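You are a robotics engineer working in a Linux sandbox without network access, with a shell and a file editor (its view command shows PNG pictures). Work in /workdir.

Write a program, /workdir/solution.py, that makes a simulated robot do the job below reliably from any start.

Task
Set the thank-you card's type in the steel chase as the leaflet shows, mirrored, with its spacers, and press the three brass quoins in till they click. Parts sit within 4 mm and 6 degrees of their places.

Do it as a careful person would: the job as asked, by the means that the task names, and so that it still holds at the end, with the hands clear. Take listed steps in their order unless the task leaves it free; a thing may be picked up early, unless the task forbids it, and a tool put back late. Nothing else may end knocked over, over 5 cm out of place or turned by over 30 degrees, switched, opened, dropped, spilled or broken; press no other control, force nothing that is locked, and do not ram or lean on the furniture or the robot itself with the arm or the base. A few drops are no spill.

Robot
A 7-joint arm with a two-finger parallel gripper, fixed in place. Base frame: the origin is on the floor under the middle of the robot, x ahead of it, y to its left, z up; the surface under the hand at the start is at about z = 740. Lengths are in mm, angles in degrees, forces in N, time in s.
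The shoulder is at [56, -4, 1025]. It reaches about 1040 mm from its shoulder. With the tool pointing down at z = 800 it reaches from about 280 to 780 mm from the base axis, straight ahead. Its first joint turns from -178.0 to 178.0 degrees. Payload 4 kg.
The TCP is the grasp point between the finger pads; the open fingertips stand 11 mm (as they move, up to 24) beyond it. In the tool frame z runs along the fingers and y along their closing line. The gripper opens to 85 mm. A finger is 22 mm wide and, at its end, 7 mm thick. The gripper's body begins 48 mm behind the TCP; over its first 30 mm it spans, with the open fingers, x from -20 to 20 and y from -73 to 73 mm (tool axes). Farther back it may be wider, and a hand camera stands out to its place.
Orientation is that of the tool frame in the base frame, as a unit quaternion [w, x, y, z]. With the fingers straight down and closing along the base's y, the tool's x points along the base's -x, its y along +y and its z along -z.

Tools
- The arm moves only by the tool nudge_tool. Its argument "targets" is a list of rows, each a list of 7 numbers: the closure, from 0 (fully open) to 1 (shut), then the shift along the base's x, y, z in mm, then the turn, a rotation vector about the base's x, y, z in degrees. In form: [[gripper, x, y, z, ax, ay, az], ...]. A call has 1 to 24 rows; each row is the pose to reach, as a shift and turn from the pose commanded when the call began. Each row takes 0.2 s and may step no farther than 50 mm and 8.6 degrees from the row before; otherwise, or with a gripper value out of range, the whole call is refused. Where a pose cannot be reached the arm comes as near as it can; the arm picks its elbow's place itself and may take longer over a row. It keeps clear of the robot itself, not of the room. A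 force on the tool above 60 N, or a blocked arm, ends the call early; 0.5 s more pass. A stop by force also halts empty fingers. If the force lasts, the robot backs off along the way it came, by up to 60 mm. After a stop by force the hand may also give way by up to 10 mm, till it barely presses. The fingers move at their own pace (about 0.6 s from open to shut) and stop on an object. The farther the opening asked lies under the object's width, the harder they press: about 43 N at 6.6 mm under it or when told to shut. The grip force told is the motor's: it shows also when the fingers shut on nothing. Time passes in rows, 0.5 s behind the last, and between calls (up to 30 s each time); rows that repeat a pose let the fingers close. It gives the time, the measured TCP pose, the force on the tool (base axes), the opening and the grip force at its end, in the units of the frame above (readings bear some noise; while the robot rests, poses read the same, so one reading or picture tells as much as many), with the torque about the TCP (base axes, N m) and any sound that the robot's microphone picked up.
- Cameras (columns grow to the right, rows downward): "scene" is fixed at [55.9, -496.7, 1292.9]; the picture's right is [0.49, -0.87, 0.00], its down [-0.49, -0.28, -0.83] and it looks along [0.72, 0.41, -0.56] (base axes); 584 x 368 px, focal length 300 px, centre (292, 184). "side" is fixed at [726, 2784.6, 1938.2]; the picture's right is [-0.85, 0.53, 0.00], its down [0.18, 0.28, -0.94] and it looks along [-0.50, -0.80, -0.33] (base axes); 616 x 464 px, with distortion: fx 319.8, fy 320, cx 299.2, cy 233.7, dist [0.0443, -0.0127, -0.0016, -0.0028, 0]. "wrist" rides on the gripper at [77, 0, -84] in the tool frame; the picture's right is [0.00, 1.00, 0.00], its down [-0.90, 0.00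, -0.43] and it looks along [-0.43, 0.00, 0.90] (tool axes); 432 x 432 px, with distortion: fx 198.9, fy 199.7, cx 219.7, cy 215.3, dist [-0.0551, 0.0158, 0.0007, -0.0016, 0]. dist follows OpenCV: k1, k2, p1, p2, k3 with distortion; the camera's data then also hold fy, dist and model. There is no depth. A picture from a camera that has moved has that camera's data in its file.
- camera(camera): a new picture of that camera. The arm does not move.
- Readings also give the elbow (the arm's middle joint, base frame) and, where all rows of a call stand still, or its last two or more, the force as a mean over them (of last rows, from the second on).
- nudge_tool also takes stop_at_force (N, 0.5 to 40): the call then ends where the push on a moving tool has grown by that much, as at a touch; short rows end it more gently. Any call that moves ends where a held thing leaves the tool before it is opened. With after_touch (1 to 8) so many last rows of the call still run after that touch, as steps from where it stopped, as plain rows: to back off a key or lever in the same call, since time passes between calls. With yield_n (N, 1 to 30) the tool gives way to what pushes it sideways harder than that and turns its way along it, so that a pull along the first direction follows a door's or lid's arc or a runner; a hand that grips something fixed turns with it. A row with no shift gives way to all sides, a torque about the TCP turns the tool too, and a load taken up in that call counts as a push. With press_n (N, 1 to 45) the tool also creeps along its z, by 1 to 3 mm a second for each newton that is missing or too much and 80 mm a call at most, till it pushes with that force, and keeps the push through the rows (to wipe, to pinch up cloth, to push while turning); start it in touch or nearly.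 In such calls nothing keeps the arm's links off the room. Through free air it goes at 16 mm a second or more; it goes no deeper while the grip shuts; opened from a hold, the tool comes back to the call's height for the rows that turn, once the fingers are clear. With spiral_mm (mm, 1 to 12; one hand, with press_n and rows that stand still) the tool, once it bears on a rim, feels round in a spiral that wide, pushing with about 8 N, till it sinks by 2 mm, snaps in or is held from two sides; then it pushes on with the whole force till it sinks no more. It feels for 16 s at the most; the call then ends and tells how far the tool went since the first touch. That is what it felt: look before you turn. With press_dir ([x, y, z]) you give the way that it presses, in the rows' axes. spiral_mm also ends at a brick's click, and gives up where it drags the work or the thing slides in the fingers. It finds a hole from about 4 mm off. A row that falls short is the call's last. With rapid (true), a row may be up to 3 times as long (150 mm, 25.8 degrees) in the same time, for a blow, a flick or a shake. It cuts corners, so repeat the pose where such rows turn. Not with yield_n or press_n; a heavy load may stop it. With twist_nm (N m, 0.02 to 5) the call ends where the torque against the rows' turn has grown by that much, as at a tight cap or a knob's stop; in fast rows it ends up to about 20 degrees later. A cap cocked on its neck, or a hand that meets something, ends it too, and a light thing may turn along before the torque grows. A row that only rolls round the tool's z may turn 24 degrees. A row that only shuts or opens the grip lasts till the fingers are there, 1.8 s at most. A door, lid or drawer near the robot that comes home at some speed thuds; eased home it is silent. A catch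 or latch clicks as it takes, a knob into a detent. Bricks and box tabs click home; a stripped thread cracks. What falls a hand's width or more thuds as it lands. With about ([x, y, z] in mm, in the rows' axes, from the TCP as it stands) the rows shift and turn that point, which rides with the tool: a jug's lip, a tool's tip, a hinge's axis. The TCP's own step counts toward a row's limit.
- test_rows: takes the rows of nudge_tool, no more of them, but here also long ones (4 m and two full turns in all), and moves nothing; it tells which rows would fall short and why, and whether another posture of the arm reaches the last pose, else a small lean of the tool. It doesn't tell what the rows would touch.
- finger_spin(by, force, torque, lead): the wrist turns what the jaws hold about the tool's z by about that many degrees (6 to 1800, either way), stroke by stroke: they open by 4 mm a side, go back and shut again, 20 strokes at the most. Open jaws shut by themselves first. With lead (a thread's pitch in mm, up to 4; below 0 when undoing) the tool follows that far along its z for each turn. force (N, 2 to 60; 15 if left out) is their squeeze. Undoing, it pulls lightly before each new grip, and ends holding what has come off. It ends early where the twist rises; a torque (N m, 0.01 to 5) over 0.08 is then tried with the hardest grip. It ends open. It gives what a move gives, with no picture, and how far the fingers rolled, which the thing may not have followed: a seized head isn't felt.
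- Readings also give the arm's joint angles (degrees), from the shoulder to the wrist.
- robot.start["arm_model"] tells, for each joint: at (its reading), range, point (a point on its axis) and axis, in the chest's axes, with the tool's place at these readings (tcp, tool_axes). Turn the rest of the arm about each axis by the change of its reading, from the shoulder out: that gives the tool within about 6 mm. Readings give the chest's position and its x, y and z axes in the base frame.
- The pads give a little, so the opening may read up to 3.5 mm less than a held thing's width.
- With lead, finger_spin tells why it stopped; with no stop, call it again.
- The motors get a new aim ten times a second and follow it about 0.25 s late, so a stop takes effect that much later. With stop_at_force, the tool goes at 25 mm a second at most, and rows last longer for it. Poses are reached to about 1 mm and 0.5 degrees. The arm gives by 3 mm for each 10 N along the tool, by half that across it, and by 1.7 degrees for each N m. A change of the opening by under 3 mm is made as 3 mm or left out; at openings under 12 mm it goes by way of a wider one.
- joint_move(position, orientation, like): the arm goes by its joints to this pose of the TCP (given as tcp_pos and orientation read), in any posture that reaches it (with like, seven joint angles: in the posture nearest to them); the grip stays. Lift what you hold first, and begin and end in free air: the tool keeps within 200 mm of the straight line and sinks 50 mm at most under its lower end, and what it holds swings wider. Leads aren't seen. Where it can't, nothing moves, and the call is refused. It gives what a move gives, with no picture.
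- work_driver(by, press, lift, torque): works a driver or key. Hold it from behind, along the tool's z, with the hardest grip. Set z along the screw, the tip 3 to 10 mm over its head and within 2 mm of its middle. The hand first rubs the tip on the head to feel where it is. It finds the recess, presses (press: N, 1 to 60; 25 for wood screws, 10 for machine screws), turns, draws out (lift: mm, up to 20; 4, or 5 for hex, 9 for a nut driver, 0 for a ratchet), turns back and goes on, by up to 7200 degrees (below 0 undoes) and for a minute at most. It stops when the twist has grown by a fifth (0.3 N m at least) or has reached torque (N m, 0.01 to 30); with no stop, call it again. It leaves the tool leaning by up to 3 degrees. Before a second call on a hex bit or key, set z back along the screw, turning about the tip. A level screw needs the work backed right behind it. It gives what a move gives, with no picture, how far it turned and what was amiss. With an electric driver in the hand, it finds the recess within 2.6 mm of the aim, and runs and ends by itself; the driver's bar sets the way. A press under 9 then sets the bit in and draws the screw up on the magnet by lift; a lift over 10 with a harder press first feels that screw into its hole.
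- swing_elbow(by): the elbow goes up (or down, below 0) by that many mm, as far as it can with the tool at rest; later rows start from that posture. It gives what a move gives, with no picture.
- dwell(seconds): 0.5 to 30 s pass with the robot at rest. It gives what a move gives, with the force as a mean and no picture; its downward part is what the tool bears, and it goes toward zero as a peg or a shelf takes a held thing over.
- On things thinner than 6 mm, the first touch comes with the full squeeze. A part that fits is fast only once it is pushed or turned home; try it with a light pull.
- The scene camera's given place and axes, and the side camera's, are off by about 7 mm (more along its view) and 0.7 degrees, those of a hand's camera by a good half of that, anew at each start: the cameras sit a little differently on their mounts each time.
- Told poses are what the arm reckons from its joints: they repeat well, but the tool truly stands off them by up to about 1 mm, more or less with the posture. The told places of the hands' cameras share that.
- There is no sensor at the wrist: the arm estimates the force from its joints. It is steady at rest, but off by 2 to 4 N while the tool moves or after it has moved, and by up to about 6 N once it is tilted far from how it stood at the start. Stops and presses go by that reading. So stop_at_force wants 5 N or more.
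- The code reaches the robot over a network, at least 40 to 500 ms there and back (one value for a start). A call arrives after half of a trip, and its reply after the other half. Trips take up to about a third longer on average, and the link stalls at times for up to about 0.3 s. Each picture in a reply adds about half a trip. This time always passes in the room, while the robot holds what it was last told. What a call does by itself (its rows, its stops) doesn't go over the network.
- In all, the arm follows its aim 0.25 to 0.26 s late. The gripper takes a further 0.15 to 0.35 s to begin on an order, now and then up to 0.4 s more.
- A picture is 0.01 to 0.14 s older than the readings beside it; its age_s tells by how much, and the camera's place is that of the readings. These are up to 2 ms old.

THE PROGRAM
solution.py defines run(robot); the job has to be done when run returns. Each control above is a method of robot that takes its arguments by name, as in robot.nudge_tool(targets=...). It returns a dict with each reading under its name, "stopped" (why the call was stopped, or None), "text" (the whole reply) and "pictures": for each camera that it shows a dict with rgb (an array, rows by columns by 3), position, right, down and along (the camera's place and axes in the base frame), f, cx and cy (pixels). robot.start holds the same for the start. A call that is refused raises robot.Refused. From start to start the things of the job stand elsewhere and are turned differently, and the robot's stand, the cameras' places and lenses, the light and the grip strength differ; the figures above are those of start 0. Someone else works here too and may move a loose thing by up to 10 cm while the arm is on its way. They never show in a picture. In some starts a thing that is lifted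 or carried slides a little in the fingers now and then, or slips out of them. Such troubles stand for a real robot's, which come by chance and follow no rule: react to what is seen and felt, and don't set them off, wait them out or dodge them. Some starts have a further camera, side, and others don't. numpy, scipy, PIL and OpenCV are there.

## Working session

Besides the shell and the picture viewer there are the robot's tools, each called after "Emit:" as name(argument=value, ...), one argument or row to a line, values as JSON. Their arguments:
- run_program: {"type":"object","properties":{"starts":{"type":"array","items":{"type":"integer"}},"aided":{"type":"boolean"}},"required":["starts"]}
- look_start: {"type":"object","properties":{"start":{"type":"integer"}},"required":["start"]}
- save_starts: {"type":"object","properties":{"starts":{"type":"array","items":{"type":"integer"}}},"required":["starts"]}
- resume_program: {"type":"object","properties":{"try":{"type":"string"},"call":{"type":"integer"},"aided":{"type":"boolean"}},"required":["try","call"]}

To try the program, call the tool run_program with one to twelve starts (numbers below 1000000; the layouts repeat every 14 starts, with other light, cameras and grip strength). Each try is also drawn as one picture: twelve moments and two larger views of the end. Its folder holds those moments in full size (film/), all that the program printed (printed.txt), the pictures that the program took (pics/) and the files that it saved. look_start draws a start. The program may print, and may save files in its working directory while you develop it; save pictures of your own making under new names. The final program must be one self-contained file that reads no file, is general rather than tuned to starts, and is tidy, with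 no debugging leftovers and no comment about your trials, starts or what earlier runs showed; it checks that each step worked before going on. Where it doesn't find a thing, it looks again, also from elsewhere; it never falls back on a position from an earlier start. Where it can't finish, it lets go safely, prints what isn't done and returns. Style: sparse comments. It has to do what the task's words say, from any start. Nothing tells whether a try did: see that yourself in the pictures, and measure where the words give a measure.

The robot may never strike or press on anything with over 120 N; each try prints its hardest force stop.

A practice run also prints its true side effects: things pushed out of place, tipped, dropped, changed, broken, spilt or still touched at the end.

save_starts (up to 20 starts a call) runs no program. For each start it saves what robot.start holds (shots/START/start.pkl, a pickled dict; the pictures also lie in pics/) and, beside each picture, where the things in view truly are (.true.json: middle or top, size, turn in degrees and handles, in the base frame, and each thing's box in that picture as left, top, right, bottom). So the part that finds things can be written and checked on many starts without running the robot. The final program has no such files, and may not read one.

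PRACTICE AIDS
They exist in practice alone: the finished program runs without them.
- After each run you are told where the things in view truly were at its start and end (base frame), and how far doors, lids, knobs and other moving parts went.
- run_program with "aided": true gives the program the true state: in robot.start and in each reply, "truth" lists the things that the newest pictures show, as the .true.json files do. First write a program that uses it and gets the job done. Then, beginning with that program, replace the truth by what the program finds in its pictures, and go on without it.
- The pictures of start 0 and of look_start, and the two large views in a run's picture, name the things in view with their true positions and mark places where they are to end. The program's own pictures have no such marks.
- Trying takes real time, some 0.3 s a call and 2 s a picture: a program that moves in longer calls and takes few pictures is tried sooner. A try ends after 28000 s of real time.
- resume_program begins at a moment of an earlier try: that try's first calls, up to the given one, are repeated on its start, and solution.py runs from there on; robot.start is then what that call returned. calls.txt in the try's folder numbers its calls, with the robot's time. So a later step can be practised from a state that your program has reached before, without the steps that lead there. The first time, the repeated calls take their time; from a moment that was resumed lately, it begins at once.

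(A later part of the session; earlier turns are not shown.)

Emit:
run_program(
  starts=[15,18,22,25,26,42],
)

```text
start 15: the program ran to its end; ended at 1013 s after 568 calls; force stops 0; side effects: none; picture: runs/021_start15/film.png
truly, at the start (base frame, mm): steel chase middle [624.0, -101.0, 749.0], turned -90.0 degrees; wide dark spacer middle [582.0, -426.0, 747.0], turned -180.0 degrees; narrow dark spacer middle [580.0, -281.0, 747.0], turned -175.0 degrees; wide pale spacer middle [937.0, -336.0, 747.0], turned -175.0 degrees; letter t type middle [579.0, 225.0, 752.0], turned -48.0 degrees; letter h type middle [467.0, 203.0, 752.0], turned -81.0 degrees; letter a type middle [432.0, 74.0, 752.0], turned -20.0 degrees; letter n type middle [469.0, -83.0, 752.0], turned 165.0 degrees; letter k type middle [643.0, 92.0, 752.0], turned 131.0 degrees; narrow pale spacer middle [504.0, -347.0, 747.0], turned 12.0 degrees; heart ornament middle [560.0, 115.0, 752.0], turned -46.0 degrees; letter y type middle [779.0, 80.0, 752.0], turned 154.0 degrees; letter o type middle [786.0, -35.0, 752.0], turned -127.0 degrees; letter u type middle [644.0, 311.0, 752.0], turned -89.0 degrees; heart ornament middle [448.0, -14.0, 752.0], turned -172.0 degrees; narrow pale spacer middle [688.0, -554.0, 747.0], turned 166.0 degrees
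truly, at the end (base frame, mm): steel chase middle [624.0, -101.0, 749.0], turned -90.0 degrees; wide dark spacer middle [625.0, -9.0, 751.0], turned -180.0 degrees; narrow dark spacer middle [625.0, -181.0, 751.0], turned -180.0 degrees; wide pale spacer middle [692.0, -97.0, 751.0], turned 90.0 degrees; letter t type middle [654.0, -158.0, 756.0], turned -90.0 degrees; letter h type middle [653.0, -129.0, 756.0], turned -90.0 degrees; letter a type middle [654.0, -96.0, 756.0], turned -90.0 degrees; letter n type middle [654.0, -65.0, 756.0], turned 90.0 degrees; letter k type middle [654.0, -35.0, 756.0], turned -90.0 degrees; narrow pale spacer middle [624.0, -97.0, 751.0], turned -90.0 degrees; heart ornament middle [595.0, -36.0, 756.0], turned -90.0 degrees; letter y type middle [594.0, -126.0, 756.0], turned -90.0 degrees; letter o type middle [594.0, -95.0, 756.0], turned -90.0 degrees; letter u type middle [595.0, -65.0, 756.0], turned -90.0 degrees; heart ornament middle [594.0, -158.0, 756.0], turned -90.0 degrees; narrow pale spacer middle [565.0, -97.0, 751.0], turned 90.0 degrees
setback 799.4 the quoin slipped out
setback 912.7 the quoin slipped out
The form is set and its three quoins have clicked.

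start 18: the program ran to its end; ended at 870 s after 524 calls; force stops 0; side effects: none; picture: runs/021_start18/film.png
truly, at the start (base frame, mm): steel chase middle [624.0, -151.0, 749.0], turned -90.0 degrees; wide dark spacer middle [598.0, -441.0, 747.0], turned 3.0 degrees; narrow dark spacer middle [647.0, -308.0, 747.0], turned 3.0 degrees; wide pale spacer middle [519.0, -682.0, 747.0], turned 29.0 degrees; letter t type middle [634.0, 210.0, 752.0], turned 178.0 degrees; letter h type middle [373.0, 109.0, 752.0], turned 40.0 degrees; letter a type middle [654.0, 304.0, 752.0], turned 90.0 degrees; letter n type middle [780.0, 101.0, 752.0], turned 27.0 degrees; letter k type middle [593.0, 92.0, 752.0], turned -1.0 degrees; narrow pale spacer middle [598.0, -374.0, 747.0], turned -10.0 degrees; heart ornament middle [443.0, 39.0, 752.0], turned 18.0 degrees; letter y type middle [444.0, -71.0, 752.0], turned 171.0 degrees; letter o type middle [694.0, 88.0, 752.0], turned 84.0 degrees; letter u type middle [474.0, 122.0, 752.0], turned -83.0 degrees; heart ornament middle [573.0, 210.0, 752.0], turned 149.0 degrees; narrow pale spacer middle [395.0, -314.0, 747.0], turned -114.0 degrees
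truly, at the end (base frame, mm): steel chase middle [624.0, -151.0, 749.0], turned -90.0 degrees; wide dark spacer middle [625.0, -59.0, 751.0], turned 0.0 degrees; narrow dark spacer middle [625.0, -231.0, 751.0], turned 0.0 degrees; wide pale spacer middle [692.0, -147.0, 751.0], turned -90.0 degrees; letter t type middle [653.0, -208.0, 756.0], turned -90.0 degrees; letter h type middle [654.0, -179.0, 756.0], turned -90.0 degrees; letter a type middle [654.0, -146.0, 756.0], turned -90.0 degrees; letter n type middle [654.0, -115.0, 756.0], turned -90.0 degrees; letter k type middle [654.0, -86.0, 756.0], turned -90.0 degrees; narrow pale spacer middle [624.0, -147.0, 751.0], turned -90.0 degrees; heart ornament middle [595.0, -86.0, 756.0], turned -90.0 degrees; letter y type middle [594.0, -176.0, 756.0], turned -90.0 degrees; letter o type middle [594.0, -145.0, 756.0], turned 90.0 degrees; letter u type middle [595.0, -115.0, 756.0], turned -90.0 degrees; heart ornament middle [594.0, -207.0, 756.0], turned -90.0 degrees; narrow pale spacer middle [565.0, -147.0, 751.0], turned -90.0 degrees
setback 286.1 the fingers missed the N
setback 582.6 the narrow pale spacer slipped out
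setback 686.3 the quoin slipped out
setback 737.2 the quoin slipped out
The form is set and its three quoins have clicked.

start 22: the program ran to its end; ended at 1146 s after 631 calls; force stops 0; side effects: none; picture: runs/021_start22/film.png
truly, at the start (base frame, mm): steel chase middle [510.0, -46.0, 749.0], turned -91.0 degrees; wide dark spacer middle [692.0, -333.0, 747.0], turned 3.0 degrees; narrow dark spacer middle [730.0, -150.0, 747.0], turned 42.0 degrees; wide pale spacer middle [650.0, -603.0, 747.0], turned -9.0 degrees; letter t type middle [576.0, 343.0, 752.0], turned -177.0 degrees; letter h type middle [361.0, 242.0, 752.0], turned -148.0 degrees; letter a type middle [682.0, 144.0, 752.0], turned 129.0 degrees; letter n type middle [676.0, 254.0, 752.0], turned 118.0 degrees; letter k type middle [507.0, 313.0, 752.0], turned 91.0 degrees; narrow pale spacer middle [774.0, -543.0, 747.0], turned -76.0 degrees; heart ornament middle [780.0, 149.0, 752.0], turned -32.0 degrees; letter y type middle [702.0, -38.0, 752.0], turned 66.0 degrees; letter o type middle [788.0, 61.0, 752.0], turned 178.0 degrees; letter u type middle [392.0, 144.0, 752.0], turned -134.0 degrees; heart ornament middle [593.0, 168.0, 752.0], turned -156.0 degrees; narrow pale spacer middle [522.0, -432.0, 747.0], turned -40.0 degrees
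truly, at the end (base frame, mm): steel chase middle [510.0, -46.0, 749.0], turned -91.0 degrees; wide dark spacer middle [512.0, 46.0, 751.0], turned -1.0 degrees; narrow dark spacer middle [510.0, -125.0, 751.0], turned -1.0 degrees; wide pale spacer middle [577.0, -42.0, 751.0], turned -91.0 degrees; letter t type middle [539.0, -103.0, 756.0], turned -91.0 degrees; letter h type middle [539.0, -74.0, 756.0], turned 89.0 degrees; letter a type middle [539.0, -41.0, 756.0], turned -91.0 degrees; letter n type middle [540.0, -10.0, 756.0], turned -91.0 degrees; letter k type middle [540.0, 19.0, 756.0], turned -91.0 degrees; narrow pale spacer middle [451.0, -41.0, 751.0], turned -91.0 degrees; heart ornament middle [479.0, -101.0, 756.0], turned -90.0 degrees; letter y type middle [480.0, -71.0, 756.0], turned -91.0 degrees; letter o type middle [480.0, -39.0, 756.0], turned 89.0 degrees; letter u type middle [481.0, -9.0, 756.0], turned -91.0 degrees; heart ornament middle [481.0, 20.0, 756.0], turned -91.0 degrees; narrow pale spacer middle [510.0, -41.0, 751.0], turned -91.0 degrees
setback 459.4 the N slipped out
setback 531.1 the H slipped out
setback 581.9 the arm stopped: it fell short
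setback 649.9 the arm stopped: it fell short
The form is set and its three quoins have clicked.

start 25: the program ran to its end; ended at 1031 s after 550 calls; force stops 0; side effects: none; picture: runs/021_start25/film.png
truly, at the start (base frame, mm): steel chase middle [624.0, 99.0, 749.0], turned -90.0 degrees; wide dark spacer middle [761.0, -263.0, 747.0], turned 108.0 degrees; narrow dark spacer middle [656.0, -275.0, 747.0], turned -77.0 degrees; wide pale spacer middle [477.0, -353.0, 747.0], turned -160.0 degrees; letter t type middle [563.0, 281.0, 752.0], turned -151.0 degrees; letter h type middle [669.0, 391.0, 752.0], turned -179.0 degrees; letter a type middle [568.0, 561.0, 752.0], turned -174.0 degrees; letter n type middle [382.0, 487.0, 752.0], turned 141.0 degrees; letter k type middle [563.0, 481.0, 752.0], turned 154.0 degrees; narrow pale spacer middle [602.0, -163.0, 747.0], turned 1.0 degrees; heart ornament middle [451.0, 282.0, 752.0], turned 123.0 degrees; letter y type middle [765.0, 276.0, 752.0], turned -60.0 degrees; letter o type middle [378.0, 211.0, 752.0], turned -95.0 degrees; letter u type middle [426.0, 134.0, 752.0], turned -27.0 degrees; heart ornament middle [466.0, 357.0, 752.0], turned -47.0 degrees; narrow pale spacer middle [493.0, -228.0, 747.0], turned -11.0 degrees
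truly, at the end (base frame, mm): steel chase middle [624.0, 99.0, 749.0], turned -90.0 degrees; wide dark spacer middle [625.0, 191.0, 751.0], turned 180.0 degrees; narrow dark spacer middle [625.0, 19.0, 751.0], turned 0.0 degrees; wide pale spacer middle [692.0, 103.0, 751.0], turned -90.0 degrees; letter t type middle [654.0, 41.0, 756.0], turned -90.0 degrees; letter h type middle [654.0, 71.0, 756.0], turned -90.0 degrees; letter a type middle [654.0, 103.0, 756.0], turned -90.0 degrees; letter n type middle [654.0, 135.0, 756.0], turned 90.0 degrees; letter k type middle [654.0, 164.0, 756.0], turned -90.0 degrees; narrow pale spacer middle [624.0, 103.0, 751.0], turned 90.0 degrees; heart ornament middle [595.0, 42.0, 756.0], turned -90.0 degrees; letter y type middle [595.0, 73.0, 756.0], turned -90.0 degrees; letter o type middle [595.0, 105.0, 756.0], turned 90.0 degrees; letter u type middle [595.0, 135.0, 756.0], turned -90.0 degrees; heart ornament middle [595.0, 164.0, 756.0], turned -90.0 degrees; narrow pale spacer middle [565.0, 103.0, 751.0], turned 90.0 degrees
setback 251.5 the wide dark spacer slipped out
The form is set and its three quoins have clicked.

start 26: the program ran to its end; ended at 853 s after 491 calls; force stops 0; side effects: none; picture: runs/021_start26/film.png
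truly, at the start (base frame, mm): steel chase middle [624.0, -101.0, 749.0], turned -90.0 degrees; wide dark spacer middle [634.0, -414.0, 747.0], turned 86.0 degrees; narrow dark spacer middle [682.0, -298.0, 747.0], turned -179.0 degrees; wide pale spacer middle [725.0, -412.0, 747.0], turned 92.0 degrees; letter t type middle [573.0, 185.0, 752.0], turned 74.0 degrees; letter h type middle [745.0, 192.0, 752.0], turned 160.0 degrees; letter a type middle [683.0, 99.0, 752.0], turned -40.0 degrees; letter n type middle [575.0, 88.0, 752.0], turned -30.0 degrees; letter k type middle [651.0, 350.0, 752.0], turned -74.0 degrees; narrow pale spacer middle [441.0, -78.0, 747.0], turned -120.0 degrees; heart ornament middle [406.0, 60.0, 752.0], turned 61.0 degrees; letter y type middle [748.0, 70.0, 752.0], turned -173.0 degrees; letter o type middle [556.0, 300.0, 752.0], turned 107.0 degrees; letter u type middle [468.0, 327.0, 752.0], turned 107.0 degrees; heart ornament middle [331.0, 16.0, 752.0], turned 115.0 degrees; narrow pale spacer middle [500.0, -327.0, 747.0], turned -25.0 degrees
truly, at the end (base frame, mm): steel chase middle [624.0, -101.0, 749.0], turned -90.0 degrees; wide dark spacer middle [625.0, -9.0, 751.0], turned 180.0 degrees; narrow dark spacer middle [625.0, -181.0, 751.0], turned -180.0 degrees; wide pale spacer middle [692.0, -97.0, 751.0], turned 90.0 degrees; letter t type middle [654.0, -158.0, 756.0], turned -90.0 degrees; letter h type middle [654.0, -129.0, 756.0], turned 90.0 degrees; letter a type middle [654.0, -97.0, 756.0], turned -90.0 degrees; letter n type middle [654.0, -65.0, 756.0], turned -90.0 degrees; letter k type middle [654.0, -36.0, 756.0], turned -90.0 degrees; narrow pale spacer middle [565.0, -97.0, 751.0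], turned 90.0 degrees; heart ornament middle [594.0, -157.0, 756.0], turned -90.0 degrees; letter y type middle [594.0, -126.0, 756.0], turned -90.0 degrees; letter o type middle [595.0, -95.0, 756.0], turned 90.0 degrees; letter u type middle [595.0, -65.0, 756.0], turned -90.0 degrees; heart ornament middle [595.0, -36.0, 756.0], turned -90.0 degrees; narrow pale spacer middle [624.0, -97.0, 751.0], turned -90.0 degrees
setback 168.9 a finger came down on something
The form is set and its three quoins have clicked.

start 42: the program ran to its end; ended at 674 s after 379 calls; force stops 0; side effects: none; picture: runs/021_start42/film.png
truly, at the start (base frame, mm): steel chase middle [446.0, 35.0, 749.0], turned -41.0 degrees; wide dark spacer middle [750.0, -139.0, 747.0], turned 110.0 degrees; narrow dark spacer middle [592.0, -192.0, 747.0], turned 4.0 degrees; wide pale spacer middle [547.0, -511.0, 747.0], turned -32.0 degrees; letter t type middle [560.0, 488.0, 752.0], turned -46.0 degrees; letter h type middle [625.0, 246.0, 752.0], turned -108.0 degrees; letter a type middle [696.0, 74.0, 752.0], turned -14.0 degrees; letter n type middle [620.0, 375.0, 752.0], turned -11.0 degrees; letter k type middle [762.0, 79.0, 752.0], turned 93.0 degrees; narrow pale spacer middle [608.0, -272.0, 747.0], turned 4.0 degrees; heart ornament middle [472.0, 318.0, 752.0], turned 144.0 degrees; letter y type middle [659.0, -96.0, 752.0], turned 155.0 degrees; letter o type middle [750.0, 171.0, 752.0], turned -109.0 degrees; letter u type middle [785.0, 379.0, 752.0], turned -134.0 degrees; heart ornament middle [732.0, 279.0, 752.0], turned 90.0 degrees; narrow pale spacer middle [553.0, -357.0, 747.0], turned -22.0 degrees
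truly, at the end (base frame, mm): steel chase middle [446.0, 35.0, 749.0], turned -41.0 degrees; wide dark spacer middle [377.0, 96.0, 751.0], turned -131.0 degrees; narrow dark spacer middle [592.0, -192.0, 747.0], turned 4.0 degrees; wide pale spacer middle [487.0, 90.0, 751.0], turned -41.0 degrees; letter t type middle [509.0, 21.0, 756.0], turned -41.0 degrees; letter h type middle [487.0, 40.0, 756.0], turned 139.0 degrees; letter a type middle [462.0, 61.0, 756.0], turned -41.0 degrees; letter n type middle [438.0, 81.0, 756.0], turned -41.0 degrees; letter k type middle [416.0, 100.0, 756.0], turned -41.0 degrees; narrow pale spacer middle [444.0, 38.0, 751.0], turned -41.0 degrees; heart ornament middle [377.0, 55.0, 756.0], turned -40.0 degrees; letter y type middle [388.0, -155.0, 761.0], turned 174.0 degrees; letter o type middle [423.0, 17.0, 756.0], turned 140.0 degrees; letter u type middle [399.0, 36.0, 756.0], turned -40.0 degrees; heart ornament middle [732.0, 279.0, 752.0], turned 90.0 degrees; narrow pale spacer middle [553.0, -357.0, 747.0], turned -22.0 degrees
setback 637.1 the Y is out of reach
setback 641.7 the Y is out of reach
setback 642.5 the Y is out of reach
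setback 643.3 the Y is out of reach
setback 644.1 the Y is out of reach
setback 645.0 the Y is out of reach
setback 645.7 the Y is out of reach
setback 646.5 the Y is out of reach
setback 647.4 the Y is out of reach
setback 648.1 the Y is out of reach
setback 649.0 the Y is out of reach
setback 649.8 the Y is out of reach
setback 650.6 the Y is out of reach
setback 651.4 the Y is out of reach
setback 652.2 the Y is out of reach
setback 653.0 the Y is out of reach
setback 653.8 the Y is out of reach
setback 654.6 the Y is out of reach
setback 655.4 the Y is out of reach
setback 656.2 the Y is out of reach
Stopped: the Y is out of reach.
Not set: Y, heart, narrow pale spacer, narrow dark spacer, quoin, quoin, quoin.
```

```bash
cd /workdir; for s in 15 18 22 25 26 42; do echo "--- $s"; grep -E "TOPPLE|topple|located|laid|=====|SETBACK|unwind|^stock" runs/021_start$s/dev.txt | awk '/^=====/{last=$0;next}{if(last)print last; last=""; print}' | cut -c1-130 | head -60; done
```

```text
--- 15
unwind [422.7 -213.1 999.7] [-20.9 11.1 11.8 104.1 -3.3 55.1 3.4] None
stock 18 ['N(469,-83,166;0.95)', 'K(643,92,131;0.97)', 'heart(560,115,-46;0.98)', 'heart(447,-15,-172;0.98)', 'A(432,74,-19;0.96)'
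##### TOPPLE O [1 0 0]
laid [513.76 408.97 765.43] 60.43
##### TOPPLE wide pale spacer [0 1 0]
topple setback the wide pale spacer slipped out
##### TOPPLE quoin [0 1 0]
laid [365.73 -420.15 753.09] 86.13
located quoin [366.19 -420.49 755.77] [0.95 -0.3 -0.06] low -1.37
===== wide pale spacer 235.9
laid [615.86 -375.08 747.64] 0.28
===== Y 541.7
laid [719.92 116.63 751.73] 0.27
===== narrow pale spacer 613.6
laid [558.37 -448.58 747.74] 0.24
===== quoin 727.3
laid [366.28 -420.13 758.4] 2.85
===== quoin 788.1
SETBACK 799.4 the quoin slipped out
located quoin [537.03 -628.01 755.34] [0.64 -0.48 0.6] low -2.41
unwind [382.3 -270.5 1000.8] [-30.1 11 11.9 104.1 -2.9 55.1 2.9] None
laid [453.56 -541.8 759.31] 21.91
located quoin [465.55 -541.56 751.34] [-0.98 -0.19 -0] low 0
unwind [382.1 -269.7 1000.9] [-29.3 11.1 12.9 103.9 -3.1 55.5 3.1] None
laid [401.15 -469.79 758.52] 0.14
SETBACK 912.7 the quoin slipped out
===== quoin 951.1
laid [588.76 -412.46 748.14] 0.4
--- 18
unwind [446.4 164.2 999.7] [14.5 11.6 -10 103.5 2.7 55.1 -2.4] None
stock 18 ['K(593,92,-1;0.98)', 'heart(443,39,18;0.98)', 'H(373,109,41;0.95)', 'U(474,122,-84;0.97)', 'heart(572,210,149;0.98)', 'O
##### TOPPLE K [1 0 0]
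topple setback the arm stopped: it fell short
unwind [476 57.4 1000.3] [14.8 11 8.5 104 -2.1 55.2 2.2] None
##### TOPPLE quoin [0 1 0]
laid [399.02 -542.99 760.98] 57.15
##### TOPPLE narrow pale spacer [0 -1 0]
laid [379.44 -287.78 759.2] 56.95
===== wide pale spacer 184.5
laid [524.8 -481.79 748.14] 0.09
===== K 233
laid [601.31 95.7 751.34] 0.11
===== N 273.3
SETBACK 286.1 the fingers missed the N
===== narrow pale spacer 571.8
SETBACK 582.6 the narrow pale spacer slipped out
===== quoin 671.5
SETBACK 686.3 the quoin slipped out
===== quoin 722.9
SETBACK 737.2 the quoin slipped out
laid [640.21 -334.89 747.73] 0.16
===== quoin 801.3
laid [556.86 -449.28 747.75] 0.21
--- 22
unwind [381.8 270 1000] [32.6 11.5 -8.7 103.5 2.4 55.1 -2.3] None
stock 18 ['quoin(474,-214,11;0.96)', 'U(393,144,-134;0.93)', 'heart(593,167,-156;0.98)', 'K(508,312,91;0.95)', 'H(362,241,33;0.95)
##### TOPPLE T [-1 0 0]
laid [588.64 411.98 760.77] 70.9
located T [586.43 412.68 758.73] [-0.82 0.57 -0.06] low 2.61
##### TOPPLE T [0 0 -1]
unwind [381.7 270.1 1000.6] [32.1 11.5 -9.1 103.5 2.1 55.2 -2] None
laid [587.77 412.31 760.75] 174.59
located T [589.74 412.5 756.59] [-0.03 -0.05 -1] low 3.92
##### TOPPLE narrow dark spacer [0 -1 0]
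unwind [382.3 270.2 1001.1] [29.9 11.7 -11.8 103.3 3 55.3 -3] None
laid [399.19 -543.23 758.93] 57.2
##### TOPPLE quoin [0 -1 0]
laid [440.62 -257.08 759.07] 90.06
located quoin [441.47 -258.44 757.96] [-0.17 -0.86 0.48] low 2.02
##### TOPPLE quoin [0 0 -1]
unwind [460.1 -127.3 1000.6] [-7.8 11 12.2 104 -3.4 55.3 3.6] None
topple setback the fingers missed the quoin
unwind [458.8 -132.5 1000.5] [-7.5 11 13.3 104.1 -3.5 55.3 3.4] None
located quoin [440.66 -261.13 755.69] [0.22 0.89 0.4] low 0.85
===== wide dark spacer 316.3
laid [681.21 -251.05 748.33] 0.36
===== wide pale spacer 370
laid [615.73 -374.99 748.03] 0.16
===== N 444.6
SETBACK 459.4 the N slipped out
===== H 519.2
SETBACK 531.1 the H slipped out
===== T 559.5
laid [493.68 339.2 762.64] 90.72
SETBACK 581.9 the arm stopped: it fell short
unwind [382.8 268.8 1000.7] [30.2 11.6 -11.7 103.4 3.6 55.2 -3.6] None
located T [493.66 337.5 764.54] [-0.3 -0.95 -0.03] low 2.25
unwind [382 270 1001] [34 11.3 -6.7 103.6 1.4 55.1 -0.9] None
laid [445.67 301.58 759.8] 1.34
SETBACK 649.9 the arm stopped: it fell short
unwind [384.5 266.3 1000.9] [33.4 11.4 -6.8 103.5 1.5 55.3 -1.3] None
===== O 773.5
laid [726.8 70.74 751.44] 0.29
===== heart 844
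laid [719.78 117.15 751.46] 0.32
===== narrow pale spacer 889.2
laid [557.58 -448.02 747.62] 0.29
===== quoin 1003.9
laid [441.22 -256.96 761.1] 0.33
===== quoin 1088.7
laid [639.9 -335.02 747.93] 0.23
--- 25
unwind [479.9 -20.2 1000.3] [6.3 11 11.3 104.1 -3.1 55.1 3.4] None
stock 18 ['quoin(533,-76,152;0.96)', 'U(426,134,-27;0.96)', 'O(378,212,85;0.96)', 'heart(451,283,123;0.97)', 'T(563,281,-151;0.97)
##### TOPPLE quoin [0 1 0]
laid [476.9 -104.5 757.59] 89.89
located quoin [476.87 -104.65 751.64] [0.49 0.87 -0] low 0
##### TOPPLE narrow pale spacer [0 -1 0]
laid [432.67 -216.36 760.64] 57.16
##### TOPPLE K [1 0 0]
laid [525.45 480.73 757.52] 89.93
located K [523.66 480.98 758.17] [0.47 -0.88 -0.09] low 1.9
##### TOPPLE K [0 0 -1]
unwind [401.4 245 1000.8] [34.6 11.2 -1.1 103.7 0.3 55.2 0.2] None
topple setback the arm stopped: it fell short
unwind [382.5 269.6 1000.8] [47.5 10.9 9.3 104 -2.5 55.1 2.7] None
===== wide dark spacer 239.1
SETBACK 251.5 the wide dark spacer slipped out
laid [588.18 -305.34 747.94] 0.09
===== K 345.8
laid [524.95 481.83 758.59] 4.23
===== A 427.2
laid [526.13 482.02 751.73] 0.22
===== H 476.5
laid [616.13 374.37 751.75] 0.14
===== Y 679.4
laid [662.31 293.57 751.83] 0.16
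===== quoin 859.2
laid [477.32 -104.84 758.31] 0.26
===== quoin 962.8
laid [616 -374.57 748.33] 0.16
--- 26
unwind [401.9 -243.9 999.8] [-27.6 11.1 9.8 104.1 -2.6 55.1 2.5] None
stock 17 ['narrow pale s(441,-77,60;1.00)', 'N(575,88,150;0.96)', 'heart(405,61,61;0.97)', 'T(573,186,74;0.97)', 'O(556,301,107;0.
##### TOPPLE narrow pale spacer [0 1 0]
laid [365.9 -149.04 758.83] 56.99
##### TOPPLE quoin [0 -1 0]
laid [491.04 -513.27 760.9] 60.15
##### TOPPLE U [0 -1 0]
topple setback the arm stopped: it fell short
unwind [400.8 245 999.6] [28.8 11.3 -8 103.9 2.1 54.8 -1.7] None
===== wide dark spacer 158.5
SETBACK 168.9 a finger came down on something
===== wide pale spacer 211.5
laid [587.24 -413 747.63] 0.05
===== H 333.5
laid [710.25 161.65 751.04] 0
===== quoin 729.7
laid [639.91 -335.94 747.32] 0.17
===== quoin 787.5
laid [615.59 -374.52 747.52] 0.16
--- 42
unwind [457.4 137.2 1000.1] [23.1 11.2 5.4 103.7 -1.7 55.4 2.1] None
stock 18 ['heart(469,317,144;0.98)', 'N(618,374,169;0.97)', 'T(558,487,-46;0.97)', 'heart(730,279,90;0.98)', 'U(782,378,-133;0.97)
##### TOPPLE Y [0 -1 0]
laid [661.22 -104.93 761.34] 90.01
located Y [659.85 -103.16 764.44] [-0.44 -0.9 -0.07] low 2.34
##### TOPPLE wide pale spacer [0 1 0]
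unwind [451 -152.2 999.9] [-11.4 10.9 12 104.3 -2.9 55 2.9] None
laid [491.17 -513.75 764.94] 57.12
##### TOPPLE quoin [0 1 0]
laid [335.34 -441.43 760.23] 58.25
===== wide dark spacer 196
laid [441.57 -257.42 747.51] 0.23
===== K 283
laid [730.76 -23.04 750.64] 0.05
===== U 491.8
laid [640.84 335.76 751.34] 0.11
===== O 535.8
laid [710.64 162.21 750.44] 0.16
===== Y 578.8
unwind [480 -10.4 1000.2] [11.8 11 16.2 104.4 -4.3 55 4.6] None
located Y [855.96 190.05 780.8] [-0.98 0.17 -0.14] low 20.16
SETBACK 637.1 the Y is out of reach
SETBACK 641.7 the Y is out of reach
SETBACK 642.5 the Y is out of reach
SETBACK 643.3 the Y is out of reach
SETBACK 644.1 the Y is out of reach
SETBACK 645 the Y is out of reach
SETBACK 645.7 the Y is out of reach
SETBACK 646.5 the Y is out of reach
SETBACK 647.4 the Y is out of reach
SETBACK 648.1 the Y is out of reach
SETBACK 649 the Y is out of reach
SETBACK 649.8 the Y is out of reach
SETBACK 650.6 the Y is out of reach
SETBACK 651.4 the Y is out of reach
SETBACK 652.2 the Y is out of reach
SETBACK 653 the Y is out of reach
SETBACK 653.8 the Y is out of reach
SETBACK 654.6 the Y is out of reach
SETBACK 655.4 the Y is out of reach
SETBACK 656.2 the Y is out of reach
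unwind [445.1 166.4 999.6] [13.1 11.8 -12.2 103.5 3.3 55.1 -3.2] None
```

```bash
cd /workdir && grep -v "\. pic" runs/021_start42/dev.txt | sed -n '/TOPPLE Y/,/===== wide dark/p' | cut -c1-230 | head -70; echo ......; grep -v "\. pic" runs/021_start42/dev.txt | sed -n '/===== Y/,/SETBACK 642/p' | cut -c1-250 | head -60
```

```text
##### TOPPLE Y [0 -1 0]
grasp Y [657.75 -95.93] 155.51 tilt 0 score 0.97 exact False cost 37.76 tilt 35 roll 74.23 skew 0 w 32 open 46 room 28.99
   . 96 11  [677.3 -53 829.2] err [0.3 0.9 -0.6] 0.25 F [0.3 0.6 1.1] w 46 0 j [12 70 12 35 18 93 58] 
   . 98 3  [659.5 -92.1 791.8] err [0 1.8 0.2] 0.24 F [1.1 0.4 1.1] w 46 0.1 j [10 68 12 47 19 83 56] 
   . 99.7 6 {'stop_at_force': 7} [659.5 -92.1 767.8] err [-0.2 1.4 -0.9] 0.25 F [-0.7 -0.3 1.9] w 46 0.1 j [10 70 12 47 19 81 55] 
   . 101.6 1  [659.5 -92.1 767.8] err [-0.1 1.2 0.1] 0.25 F [-0.6 -0.7 4.8] w 32.5 34.2 j [10 70 12 47 19 81 55] mean force: [-0.55, -0.57, 3.16]
closed 32 32.5
   . 102.8 3  [659.5 -92.1 807.8] err [-0.1 1.3 -0.4] 0.25 F [0.9 -0.7 0.6] w 32.5 33.5 j [10 67 12 47 19 84 57] 
   . 107.1 17  [651.6 -120.8 806] err [0.3 1.6 -0.4] 0.31 F [1 0.7 -0.1] w 32.5 34.1 j [-55 69 -38 76 -26 50 115] 
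   . 108 2  [651.6 -120.8 780] err [0.3 2.2 -0.3] 0.31 F [0.9 1.8 0.6] w 32.5 33.8 j [-55 72 -38 76 -25 49 116] 
   . 109.4 4 {'stop_at_force': 6} [651.6 -120.8 764.5] err [0.5 1.2 2.1] 0.32 F [0.1 1.3 5] w 32.5 33.9 j [-55 74 -38 75 -25 49 118] 
laid [661.22 -104.93 761.34] 90.01
   . 111.5 1  [651.6 -120.8 764.5] err [0.5 1.1 2.1] 0.32 F [1.1 1.7 0.2] w 38.5 0.1 j [-55 74 -38 75 -25 49 118] mean force: [1.01, 1.65, 0.35]
   . 112.9 4  [638.5 -143.5 782.9] err [0.1 1.2 -0.3] 0.32 F [0.6 1.1 -0.7] w 38.5 0.1 j [-57 72 -38 75 -24 52 117] 
   . 115.2 8  [644.3 -202.1 874.4] err [-0.4 1.2 -0.4] 0.55 F [1 0.6 0.3] w 14.3 0 j [-37 57 -22 53 -1 76 104] 
examine [ 661. -105.] 17 ['A(694,74,-14;0.96)', 'narrow pale s(606,-272,4;1.00)', 'wide dark spa(748,-139,110;1.00)', 'narrow dark s(591,-192,4;1.00)'] spots [[846 -111] [836 -83] [663 -96]]
   . 121.8 18  [589.7 4.7 847] err [0.1 0.9 0.4] 0.34 F [-0.7 0.3 -0.3] w 14.3 0 j [59 58 69 106 -41 33 -34] 
examine [663. -96.] 17 ['narrow pale s(606,-272,4;1.00)', 'wide dark spa(748,-139,110;1.00)', 'narrow dark s(591,-192,4;1.00)', 'A(693,72,-15;0.98)', 'K(759,78,93;0.97)'] spots [[853 -46] [846 -111] [833 -71] [666 -110]]
   . elbow [58.8 57.5 69.3 106 -41.4 33.2 -33.5] [589.8 5.6 847.4]
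   . elbow [28.7 38.9 14.9 104.6 43.9 33.9 -108.2] [590.4 6.1 846.8]
   . 133.1 13  [548.6 -191.3 814.1] err [0.7 1 -0.1] 0.26 F [-0.4 0.6 -0.3] w 14.3 0.1 j [-9 66 64 110 79 -100 -31] 
examine [ 666. -110.] 17 ['narrow pale s(606,-272,4;1.00)', 'wide dark spa(748,-139,110;1.00)', 'narrow dark s(591,-192,4;1.00)', 'A(693,72,-15;0.98)'] spots [[853 -46] [846 -111] [833 -71] [666 -110] [804 -135] [676 -91]]
   locate 3 ['Y 1.16 lvNone t94 b-1.6;', 'Y 1.39 lv740 t90 b-1.1;', 'Y 1.60 lvNone t85 b-3.2;', 'Y 2.30 lvNone t8 b-4.7;', 'Y 2.37 lvNone t121 b-3.4;']
   contrast [0.44 0.9 0.07] [0.16]
   contrast [0.44 0.9 0.07] [0.54]
   contrast [-0.44 -0.9 -0.07] [3.5]
   contrast [-0.44 -0.9 -0.07] [2.42]
located Y [659.85 -103.16 764.44] [-0.44 -0.9 -0.07] low 2.34
##### TOPPLE wide pale spacer [0 1 0]
grasp wide pale spacer [546.1 -509.24] 147.99 tilt 0 score 1 exact False cost 55.3 tilt 0 roll 14.31 skew 0 w 34 open 48 room 97.76
   . 139.1 7  [544.4 -189.4 999.6] err [-0.3 0.7 -0] 0.17 F [1.4 -0.3 -0.2] w 48.4 0 j [-3 44 74 103 96 -100 -50] 
unwind [451 -152.2 999.9] [-11.4 10.9 12 104.3 -2.9 55 2.9] None
   . 150.5 10  [546.1 -509.2 840.5] err [0.3 -1.2 0.1] 0.41 F [0.7 0.5 -0.4] w 48.4 0.2 j [-43 69 16 26 -15 86 19] 
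   . 151.8 3  [546.1 -509.2 789.5] err [0.5 -0.6 -0.7] 0.34 F [-0.6 0.6 -0.7] w 48.4 0.1 j [-43 71 16 31 -15 79 19] 
   . 153.8 6 {'stop_at_force': 7} [546.1 -509.2 765.5] err [0 -0.3 -0.4] 0.34 F [0.8 -0.2 0.5] w 48.4 0 j [-43 72 15 33 -15 76 20] 
   . 155.5 1  [546.1 -509.2 765.5] err [-0.1 -0.2 -0.3] 0.34 F [0.5 0.1 0.6] w 34.1 33.9 j [-43 72 15 33 -15 76 20] mean force: [0.73, -0.18, 0.49]
closed 34 34.1
   . 156.8 3  [546.1 -509.2 805.5] err [0 -0.6 -0.1] 0.34 F [0.6 1.2 -0.9] w 34.1 34.1 j [-43 70 15 30 -15 81 19] 
   . 159.8 11  [494.6 -498.9 817] err [-0.1 -1 0.6] 0.17 F [0.1 0.2 -1.2] w 34.1 33.9 j [0 71 53 82 14 31 -7] 
   . 160.8 2  [494.6 -498.9 791] err [0.8 -0.3 0] 0.19 F [-0.6 -0.2 -0.7] w 34.1 33.9 j [0 74 53 82 14 30 -9] 
   . 162.2 4 {'stop_at_force': 6} [494.6 -498.9 775.5] err [0.5 -0.3 -0.6] 0.19 F [0.1 0 -0.8] w 34.1 34.1 j [0 76 53 81 13 30 -10] 
laid [491.17 -513.75 764.94] 57.12
   . 163.3 1  [494.6 -498.9 775.5] err [0.4 -0.2 -0.6] 0.19 F [0.1 0 -0.4] w 40 0.1 j [0 76 53 82 13 30 -10] mean force: [0.12, 0.0, -0.61]
   . 164.7 4  [501.5 -473 792.9] err [0.3 -0.7 -0] 0.19 F [0.4 -1.5 0.8] w 40 0.1 j [3 74 53 83 13 32 -10] 
   . elbow [3.4 73.8 52.9 83.2 13.2 31.7 -10] [501.8 -473.7 792.9]
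   . elbow [-14.8 63.3 16.1 82.3 63 48.7 -42.9] [501.8 -473.7 792.7]
   . 170.2 10  [392.9 -505.2 874.4] err [0.2 -1.1 0.4] 0.27 F [0 -0.3 0] w 14 0.1 j [-92 54 -53 80 32 51 35] 
examine [ 491. -514.] 18 ['wide pale spa(490,-522,165;1.00)', 'narrow pale s(552,-355,158;1.00)'] spots 
##### TOPPLE quoin [0 1 0]
grasp quoin [692.26 -452.17] 138.99 tilt 0 score 0.91 exact False cost 58.97 tilt 15 roll -5.42 skew 0 w 22 open 36 room 66.05
   . elbow [-91.8 53.8 -53.2 79.6 31.9 51.2 35.2] [393.1 -506.3 874.8]
   . elbow [-72.4 43.1 -12.5 80.5 -11.6 47.2 66.3] [393.5 -505.4 873.8]
   . 176.4 8  [681 -442.4 840.8] err [-0.4 -0.7 -0.2] 0.27 F [-0.1 -0.5 -0.3] w 35.9 0 j [-32 64 12 40 -10 63 -2] 
   . 177.8 3  [695.7 -455.1 792.3] err [0.4 -0.2 -0.6] 0.2 F [-0.4 0.1 0.1] w 35.9 0.2 j [-32 71 12 33 -11 62 -2] 
   . 179.5 6 {'stop_at_force': 7} [695.7 -455.1 768.3] err [0 0.2 -1] 0.2 F [0.4 0.2 -0.5] w 35.9 0 j [-32 72 11 34 -11 59 -2] 
   . 181.4 1  [695.7 -455.1 768.3] err [0.2 0.3 0.2] 0.21 F [1 0.3 -0.8] w 22.1 34 j [-32 72 11 34 -11 59 -2] mean force: [0.88, 0.33, -0.8]
closed 22 22.1
   . 182.6 3  [695.7 -455.1 808.3] err [-0.3 0.4 -0.3] 0.2 F [0.5 -1 -2.2] w 22.1 34.1 j [-32 70 12 32 -10 64 -2] 
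   . 186.8 16  [354.8 -440.7 812.5] err [0.1 -0.2 -0.3] 0.2 F [0.1 -1.7 0] w 22.1 34.3 j [-10 71 44 73 12 69 -27] 
   . 187.8 2  [354.8 -440.7 786.5] err [0.1 -0.3 -0.7] 0.2 F [1.5 -1.5 0.3] w 22.1 33.7 j [-10 73 43 72 11 68 -28] 
   . 189.1 4 {'stop_at_force': 6} [354.8 -440.7 771] err [-0.2 -0.3 -0.5] 0.2 F [0.7 -0.6 -0.5] w 22.1 33.6 j [-10 75 43 72 10 67 -29] 
laid [335.34 -441.43 760.23] 58.25
   . 190.3 1  [354.8 -440.7 771] err [-0.1 -0.3 -0.1] 0.36 F [0.6 -0.6 0.3] w 28.1 0 j [-10 75 43 72 10 67 -29] mean force: [0.68, -0.61, 0.01]
   . 191.7 4  [377.6 -426.5 788.4] err [0.8 -0 -0.5] 0.27 F [0 -0.2 0.8] w 28.1 0 j [-9 74 42 69 10 72 -29] 
   . elbow [-9.1 73.9 42.5 68.6 10.2 71.8 -29.1] [378.4 -426.5 787.9]
   . elbow [-18.6 69.1 20.8 68 30.2 76.5 -42.3] [377.6 -426.8 788.3]
   . 196 10  [283.1 -357.7 874.4] err [0.3 -0.3 0.1] 0.28 F [-0.4 0 0.1] w 14 0 j [-65 19 -8 126 12 15 -11] 
examine [ 335. -441.] 18 ['wide pale spa(490,-522,165;1.00)', 'quoin(327,-444,110;0.94)'] spots 
   . checkpoint ck0 196
===== wide dark spacer 196
......
===== Y 578.8
   . 581.9 9  [747.5 -53.5 874.4] err [0.1 -0.3 -1] 0.23 F [-1 -0.5 0.3] w 14 0.1 j [17 55 34 60 -13 58 -49] 
examine [ 804. -135.] 6 ['quoin(875,-251,13;0.97)'] spots [[853 -46] [846 -111] [804 -135] [905 -148] [831 -132] [828 -55] [830 -72] [919 -161] [831 -40] [845 50]]
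   . 588.4 14  [714.3 -215.1 814.1] err [0.7 0.2 -0.4] 0.21 F [-0.8 -0.7 -0.4] w 14 0 j [-65 79 -68 75 34 36 55] 
examine [ 831. -132.] 6 ['quoin(876,-251,12;0.92)'] spots [[853 -46] [846 -111] [804 -135] [905 -148] [831 -132] [831 -40] [845 50] [919 -154] [825 -63]]
   . elbow [-64.8 79.3 -68.5 74.6 33.5 35.6 55.4] [715 -214.9 813.7]
   . elbow [-45.7 60.4 -17.4 75.8 -49.9 41.5 111.7] [714.6 -214.4 813.6]
   . 598.2 15  [748.5 -15.2 814.1] err [-0.5 0.6 -0.1] 0.23 F [-1.1 0.3 0.3] w 14 0 j [-10 77 -65 75 -67 -93 60] 
examine [ 831. -132.] 6 ['quoin(876,-251,12;0.92)'] spots [[853 -46] [846 -111] [804 -135] [905 -148] [831 -132] [831 -40] [845 50] [919 -154] [825 -63] [873 -138]]
   locate 3 ['Y 15.77 lvNone t56 b113.3;', 'Y 15.92 lvNone t63 b113.9;', 'Y 16.03 lvNone t39 b112.7;', 'Y 16.04 lvNone t139 b112.5;', 'Y 16.10 lvNone t56 b112.6;']
   . 604.2 10  [579.9 -11.8 999.6] err [-0.4 -0 -0.1] 0.25 F [-1 -0.7 -1.3] w 14 0 j [-17 46 -71 102 -93 -98 51] 
unwind [480 -10.4 1000.2] [11.8 11 16.2 104.4 -4.3 55 4.6] None
   . 615.7 10  [751.7 259.6 874.4] err [-0 0.4 -0.2] 0.22 F [-0.8 0.6 0.6] w 14 0 j [34 62 24 41 -5 68 -53] 
examine [837. 211.] 6 ['heart(730,278,90;0.92)'] spots [[887 201] [865 128] [830 130] [907 254] [937 380] [837 211] [868 202] [838 92] [845 50] [893 171] [914 373]]
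   . 624.5 14  [766 86.2 814.1] err [0.1 0.7 -0.6] 0.24 F [0.4 1 0.4] w 14 0 j [-38 85 -78 69 46 42 49] 
examine [837. 211.] 6 ['heart(731,280,90;0.97)'] spots [[887 201] [865 128] [830 130] [907 254] [937 380] [837 211] [868 202] [838 92] [845 50] [893 171] [914 373] [891 225]]
   . elbow [-38.3 85.1 -77.6 69.3 46.3 41.7 48.7] [766.1 86.9 813.5]
   . elbow [-11.4 60.8 -1.2 71 -63.5 50.6 115] [765.8 87.1 814]
   . 637.1 15  [712.9 281.8 814.1] err [0.3 0.2 -0.8] 0.34 F [-2.4 -0.6 -1.3] w 14 0.1 j [61 66 42 72 -165 -35 93] 
examine [837. 211.] 6 ['heart(731,280,90;0.97)'] spots [[887 201] [865 128] [830 130] [907 254] [937 380] [837 211] [868 202] [838 92] [845 50] [893 171] [914 373] [891 225] [867 187] [917 347]]
   locate 3 ['Y 1.88 lvNone t98 b0.8;', 'Y 2.44 lvNone t74 b2.5;', 'Y 2.45 lvNone t74 b2.5;', 'Y 2.76 lvNone t23 b-0.5;', 'Y 3.09 lvNone t55 b2.0;']
   contrast [0.98 -0.17 0.14] 
   contrast [0.98 -0.17 0.14] 
   contrast [-0.98 0.17 -0.14] [0.75]
   contrast [-0.98 0.17 -0.14] [0.62]
located Y [855.96 190.05 780.8] [-0.98 0.17 -0.14] low 20.16
SETBACK 637.1 the Y is out of reach
   . 641.7 1  [713 281.8 823.8] err [0 0.1 -0.5] 0.19 F [-2.6 -1.2 -1] w 14 0.1 j [60 65 40 72 -163 -36 92] 
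SETBACK 641.7 the Y is out of reach
   . 642.5 1  [713 281.8 823.8] err [0.2 0.4 -0.3] 0.17 F [-2.7 -1.3 -1.2] w 14 0 j [60 65 40 72 -163 -36 92] mean force: [-2.73, -1.26, -1.18]
SETBACK 642.5 the Y is out of reach
```

```bash
cd /workdir && for s in 18 22 25 26; do echo "--- $s"; grep -v "\. pic" runs/021_start$s/dev.txt | grep -B5 -A2 "out of reach" | cut -c1-290 | grep -v "^examine\|refit"; done | head -70
```

```text
--- 18
   . 69.6 2  [623.3 -151.1 798.1] err [0.9 0.1 0.3] 0.11 F [-0.8 0.1 -0.5] w 14.1 0 j [-11 51 9 74 -8 55 6] 
chase [623.8 -151.44 740.23] -90.03 [-1.59 -0.09 -2.02 -0.03 -0.13 -0.08] 740.24
stock 18 ['K(593,92,-1;0.98)', 'heart(443,39,18;0.98)', 'H(373,109,41;0.95)', 'U(474,122,-84;0.97)', 'heart(572,210,149;0.98)', 'O(694,87,84;0.97)', 'N(779,100,26;0.97)', 'T(634,209,178;0.95)', 'A(654,303,90;0.97)', 'quoin(783,-309,0;0.96)', 'wide pale spa(519,-682,29;1.00)', 'quoin(748,-6
##### TOPPLE K [1 0 0]
grasp K [592.94 92.05] -1.16 tilt 0 score 0.98 exact False cost 33.01 tilt 35 roll -10.88 skew 0 w 42 open 56 room 51.72
   . 95.2 11  [639.6 91.1 829.1] err [-26.8 -15 -0.9] 2.1 F [-1.7 -0.7 -0.3] w 56.3 0.2 j [5 78 -5 16 0 118 -9] out of reach, approached as far as the arm can: row 11 (row 11: joint 6 at its end (1 is at the shoulder); short by 31.0 mm and 2.0 degrees)
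topple setback the arm stopped: it fell short
   . 96 1  [612.8 76.1 828.2] err [-0.1 0 -0.1] 0 F [-1.7 -0.6 -0.3] w 56.3 0 j [5 78 -5 16 0 118 -9] mean force: [-1.67, -0.67, -0.28]
   . 97.1 7  [575 70.9 1000.2] err [35.7 5.7 -147.3] 1.07 F [-1 -1.2 -1.2] w 56.3 0 j [6 74 0 21 -4 117 -8] out of reach, approached as far as the arm can: row 2 (row 2: joint 6 at its end (1 is at the shoulder); short by 25.0 mm and 1.0 degrees)
unwind [476 57.4 1000.3] [14.8 11 8.5 104 -2.1 55.2 2.2] None
##### TOPPLE quoin [0 1 0]
--- 22
   . 576.7 16  [497.4 352.7 813.4] err [-0.5 0.2 0.4] 0.33 F [0 0.4 1.5] w 26.9 28.3 j [54 79 43 24 159 -113 -142] 
   . 577.8 2  [497.4 352.7 787.4] err [0.1 1 0.1] 0.17 F [0.2 0.8 1.7] w 26.9 28.1 j [54 81 43 24 158 -111 -143] 
   . 579.2 4 {'stop_at_force': 6} [497.4 352.7 771.9] err [0.4 0.7 2.3] 0.31 F [-0.2 2 4.2] w 26.9 28.6 j [54 82 43 24 158 -110 -143] 
laid [493.68 339.2 762.64] 90.72
   . 580.5 1  [497.4 352.7 771.9] err [0.3 0.4 -0.4] 0.31 F [0.6 0.7 1.4] w 32.9 0.1 j [54 82 43 24 158 -110 -143] mean force: [0.01, 1.07, 2.87]
   . 581.9 4  [502.9 370.7 797.8] err [-2 -3.8 -4.3] 0.31 F [-0.5 -0.5 0.3] w 32.9 0.1 j [50 84 25 11 174 -118 -148] out of reach, approached as far as the arm can: row 4 (row 4: joint 5, 6 at its end (1 is at the shoulder); short by 6.0 mm and 0.0 degrees)
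SETBACK 581.9 the arm stopped: it fell short
   . 583.3 4  [500.9 366.9 825.7] err [-1.5 -0.6 -7] 0.6 F [1.6 0.3 0.7] w 32.9 0 j [50 80 25 15 174 -117 -147] out of reach, approached as far as the arm can: row 4 (row 4: joint 5, 6 at its end (1 is at the shoulder); short by 8.0 mm and 0.0 degrees)
   . 584.5 8  [459.3 332.9 1000.5] err [39.3 32.6 -163] 0 F [1.2 0.2 0.3] w 32.9 0.1 j [50 79 26 15 174 -118 -147] out of reach, approached as far as the arm can: row 2 (row 2: joint 5, 6 at its end (1 is at the shoulder); short by 18.0 mm and 0.0 degrees)
unwind [382.8 268.8 1000.7] [30.2 11.6 -11.7 103.4 3.6 55.2 -3.6] None
   . 597.8 4  [416 278.4 875.3] err [-0.3 0.2 -0.1] 0.68 F [0.6 -1.5 -0.7] w 14 0 j [32 22 -6 121 6 18 -5] 
--
   . 645 17  [447.1 308.9 804] err [-0.2 0 1.8] 0.72 F [-0.6 1.7 2.4] w 26.9 28.2 j [57 81 25 30 5 118 -143] 
   . 646 2  [447.1 308.9 778] err [0 0.4 1.6] 0.81 F [0.2 1.3 2.2] w 26.9 28.2 j [57 84 25 29 4 116 -144] 
   . 647.4 4 {'stop_at_force': 6} [447.1 308.9 762.5] err [-0.4 -0.1 1.9] 0.84 F [0.9 1.6 2.2] w 26.9 28 j [57 85 25 28 4 116 -145] 
laid [445.67 301.58 759.8] 1.34
   . 648.7 1  [447.1 308.9 762.5] err [-0.4 0 2.2] 0.84 F [1 1.7 2.5] w 32.9 0.1 j [57 85 25 28 4 116 -145] mean force: [0.98, 1.63, 2.4]
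   . 649.9 4  [452.6 334.8 780.4] err [-3.5 -14.5 -6.5] 2.27 F [0.6 0.5 2.4] w 32.9 0 j [56 85 18 25 9 117 -147] out of reach, approached as far as the arm can: row 3 (row 3: joint 6 at its end (1 is at the shoulder); short by 9.0 mm and 1.0 degrees)
SETBACK 649.9 the arm stopped: it fell short
   . 651.5 5  [449.1 320.3 818.9] err [-0.3 -1.1 -5.7] 0.67 F [1 1.3 0.8] w 32.9 0 j [59 81 32 30 -1 117 -142] out of reach, approached as far as the arm can: row 5 (row 5: joint 6 at its end (1 is at the shoulder); short by 6.0 mm and 1.0 degrees)
   . 652.4 7  [448.8 319.2 1000.5] err [0.3 0.6 -171.4] 0.59 F [-0.5 0.3 2.3] w 32.9 0.1 j [60 79 35 31 -3 117 -140] out of reach, approached as far as the arm can: row 1 (row 1: joint 6 at its end (1 is at the shoulder); short by 5.0 mm and 0.0 degrees)
unwind [384.5 266.3 1000.9] [33.4 11.4 -6.8 103.5 1.5 55.3 -1.3] None
grasp T [445.67 301.58] -11.42 tilt 0 score 0.8 exact True cost 4.77 tilt 0 roll -49.45 skew 0 w 42 open 56 room 100
--- 25
located K [523.66 480.98 758.17] [0.47 -0.88 -0.09] low 1.9
##### TOPPLE K [0 0 -1]
grasp K [523.66 480.98] 139.03 tilt 95.11 score 0 exact False cost 39.34 tilt 25 roll 72.1 skew -20.92 w 42 open 57 room 34.6
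   . 214 8  [481.9 304 1000.6] err [-0.7 -1.1 -0.3] 0.21 F [1 -0.7 0.9] w 56.8 0.1 j [49 37 62 104 102 -89 -52] 
unwind [401.4 245 1000.8] [34.6 11.2 -1.1 103.7 0.3 55.2 0.2] None
   . 231.7 12  [509 508.4 839.8] err [-3 -4.9 1.4] 1.34 F [-0.6 -1.1 -0.3] w 56.8 0.1 j [58 81 -4 2 27 108 64] out of reach, approached as far as the arm can: row 12 (row 12: joint 4 at its end (1 is at the shoulder); short by 6.0 mm and 1.0 degrees)
topple setback the arm stopped: it fell short
   . 232.7 1  [506 503.5 841.2] err [0.1 -0.1 0.4] 0.16 F [-0.6 -0.9 0.2] w 56.8 0 j [58 81 -4 2 27 108 64] mean force: [-0.52, -0.94, 0.13]
--- 26
##### TOPPLE U [0 -1 0]
grasp U [467.26 327.82] 106.87 tilt 0 score 0.97 exact False cost 35.12 tilt 35 roll -21.78 skew 0 w 29 open 43 room 44.59
   . elbow [-4.7 53 58.8 82.3 -35.3 53.2 -31.6] [500.1 -415 875.1]
   . elbow [-21.3 43.4 23.7 81.4 1.2 46.8 -58.1] [499.9 -415.1 874.8]
   . 151.9 19  [512.6 341.6 829.9] err [2.6 -14 0.5] 2.06 F [0.2 2.4 -1] w 43.3 0 j [29 79 -14 16 2 118 -20] out of reach, approached as far as the arm can: row 19 (row 19: joint 6 at its end (1 is at the shoulder); short by 14.0 mm and 2.0 degrees)
topple setback the arm stopped: it fell short
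   . 152.8 1  [515.2 327.6 830.4] err [0 0 0.1] 0.11 F [0 2.5 -0.5] w 43.3 0.1 j [29 79 -14 16 2 118 -20] mean force: [-0.07, 2.43, -0.5]
   . 153.9 7  [482 303.7 1000.1] err [33.1 22.7 -145] 1.04 F [-1.2 2.7 -0.3] w 43.3 0.1 j [30 75 -5 19 -6 118 -19] out of reach, approached as far as the arm can: row 2 (row 2: joint 6 at its end (1 is at the shoulder); short by 24.0 mm and 1.0 degrees)
unwind [400.8 245 999.6] [28.8 11.3 -8 103.9 2.1 54.8 -1.7] None
   . checkpoint ck0 158.5
```

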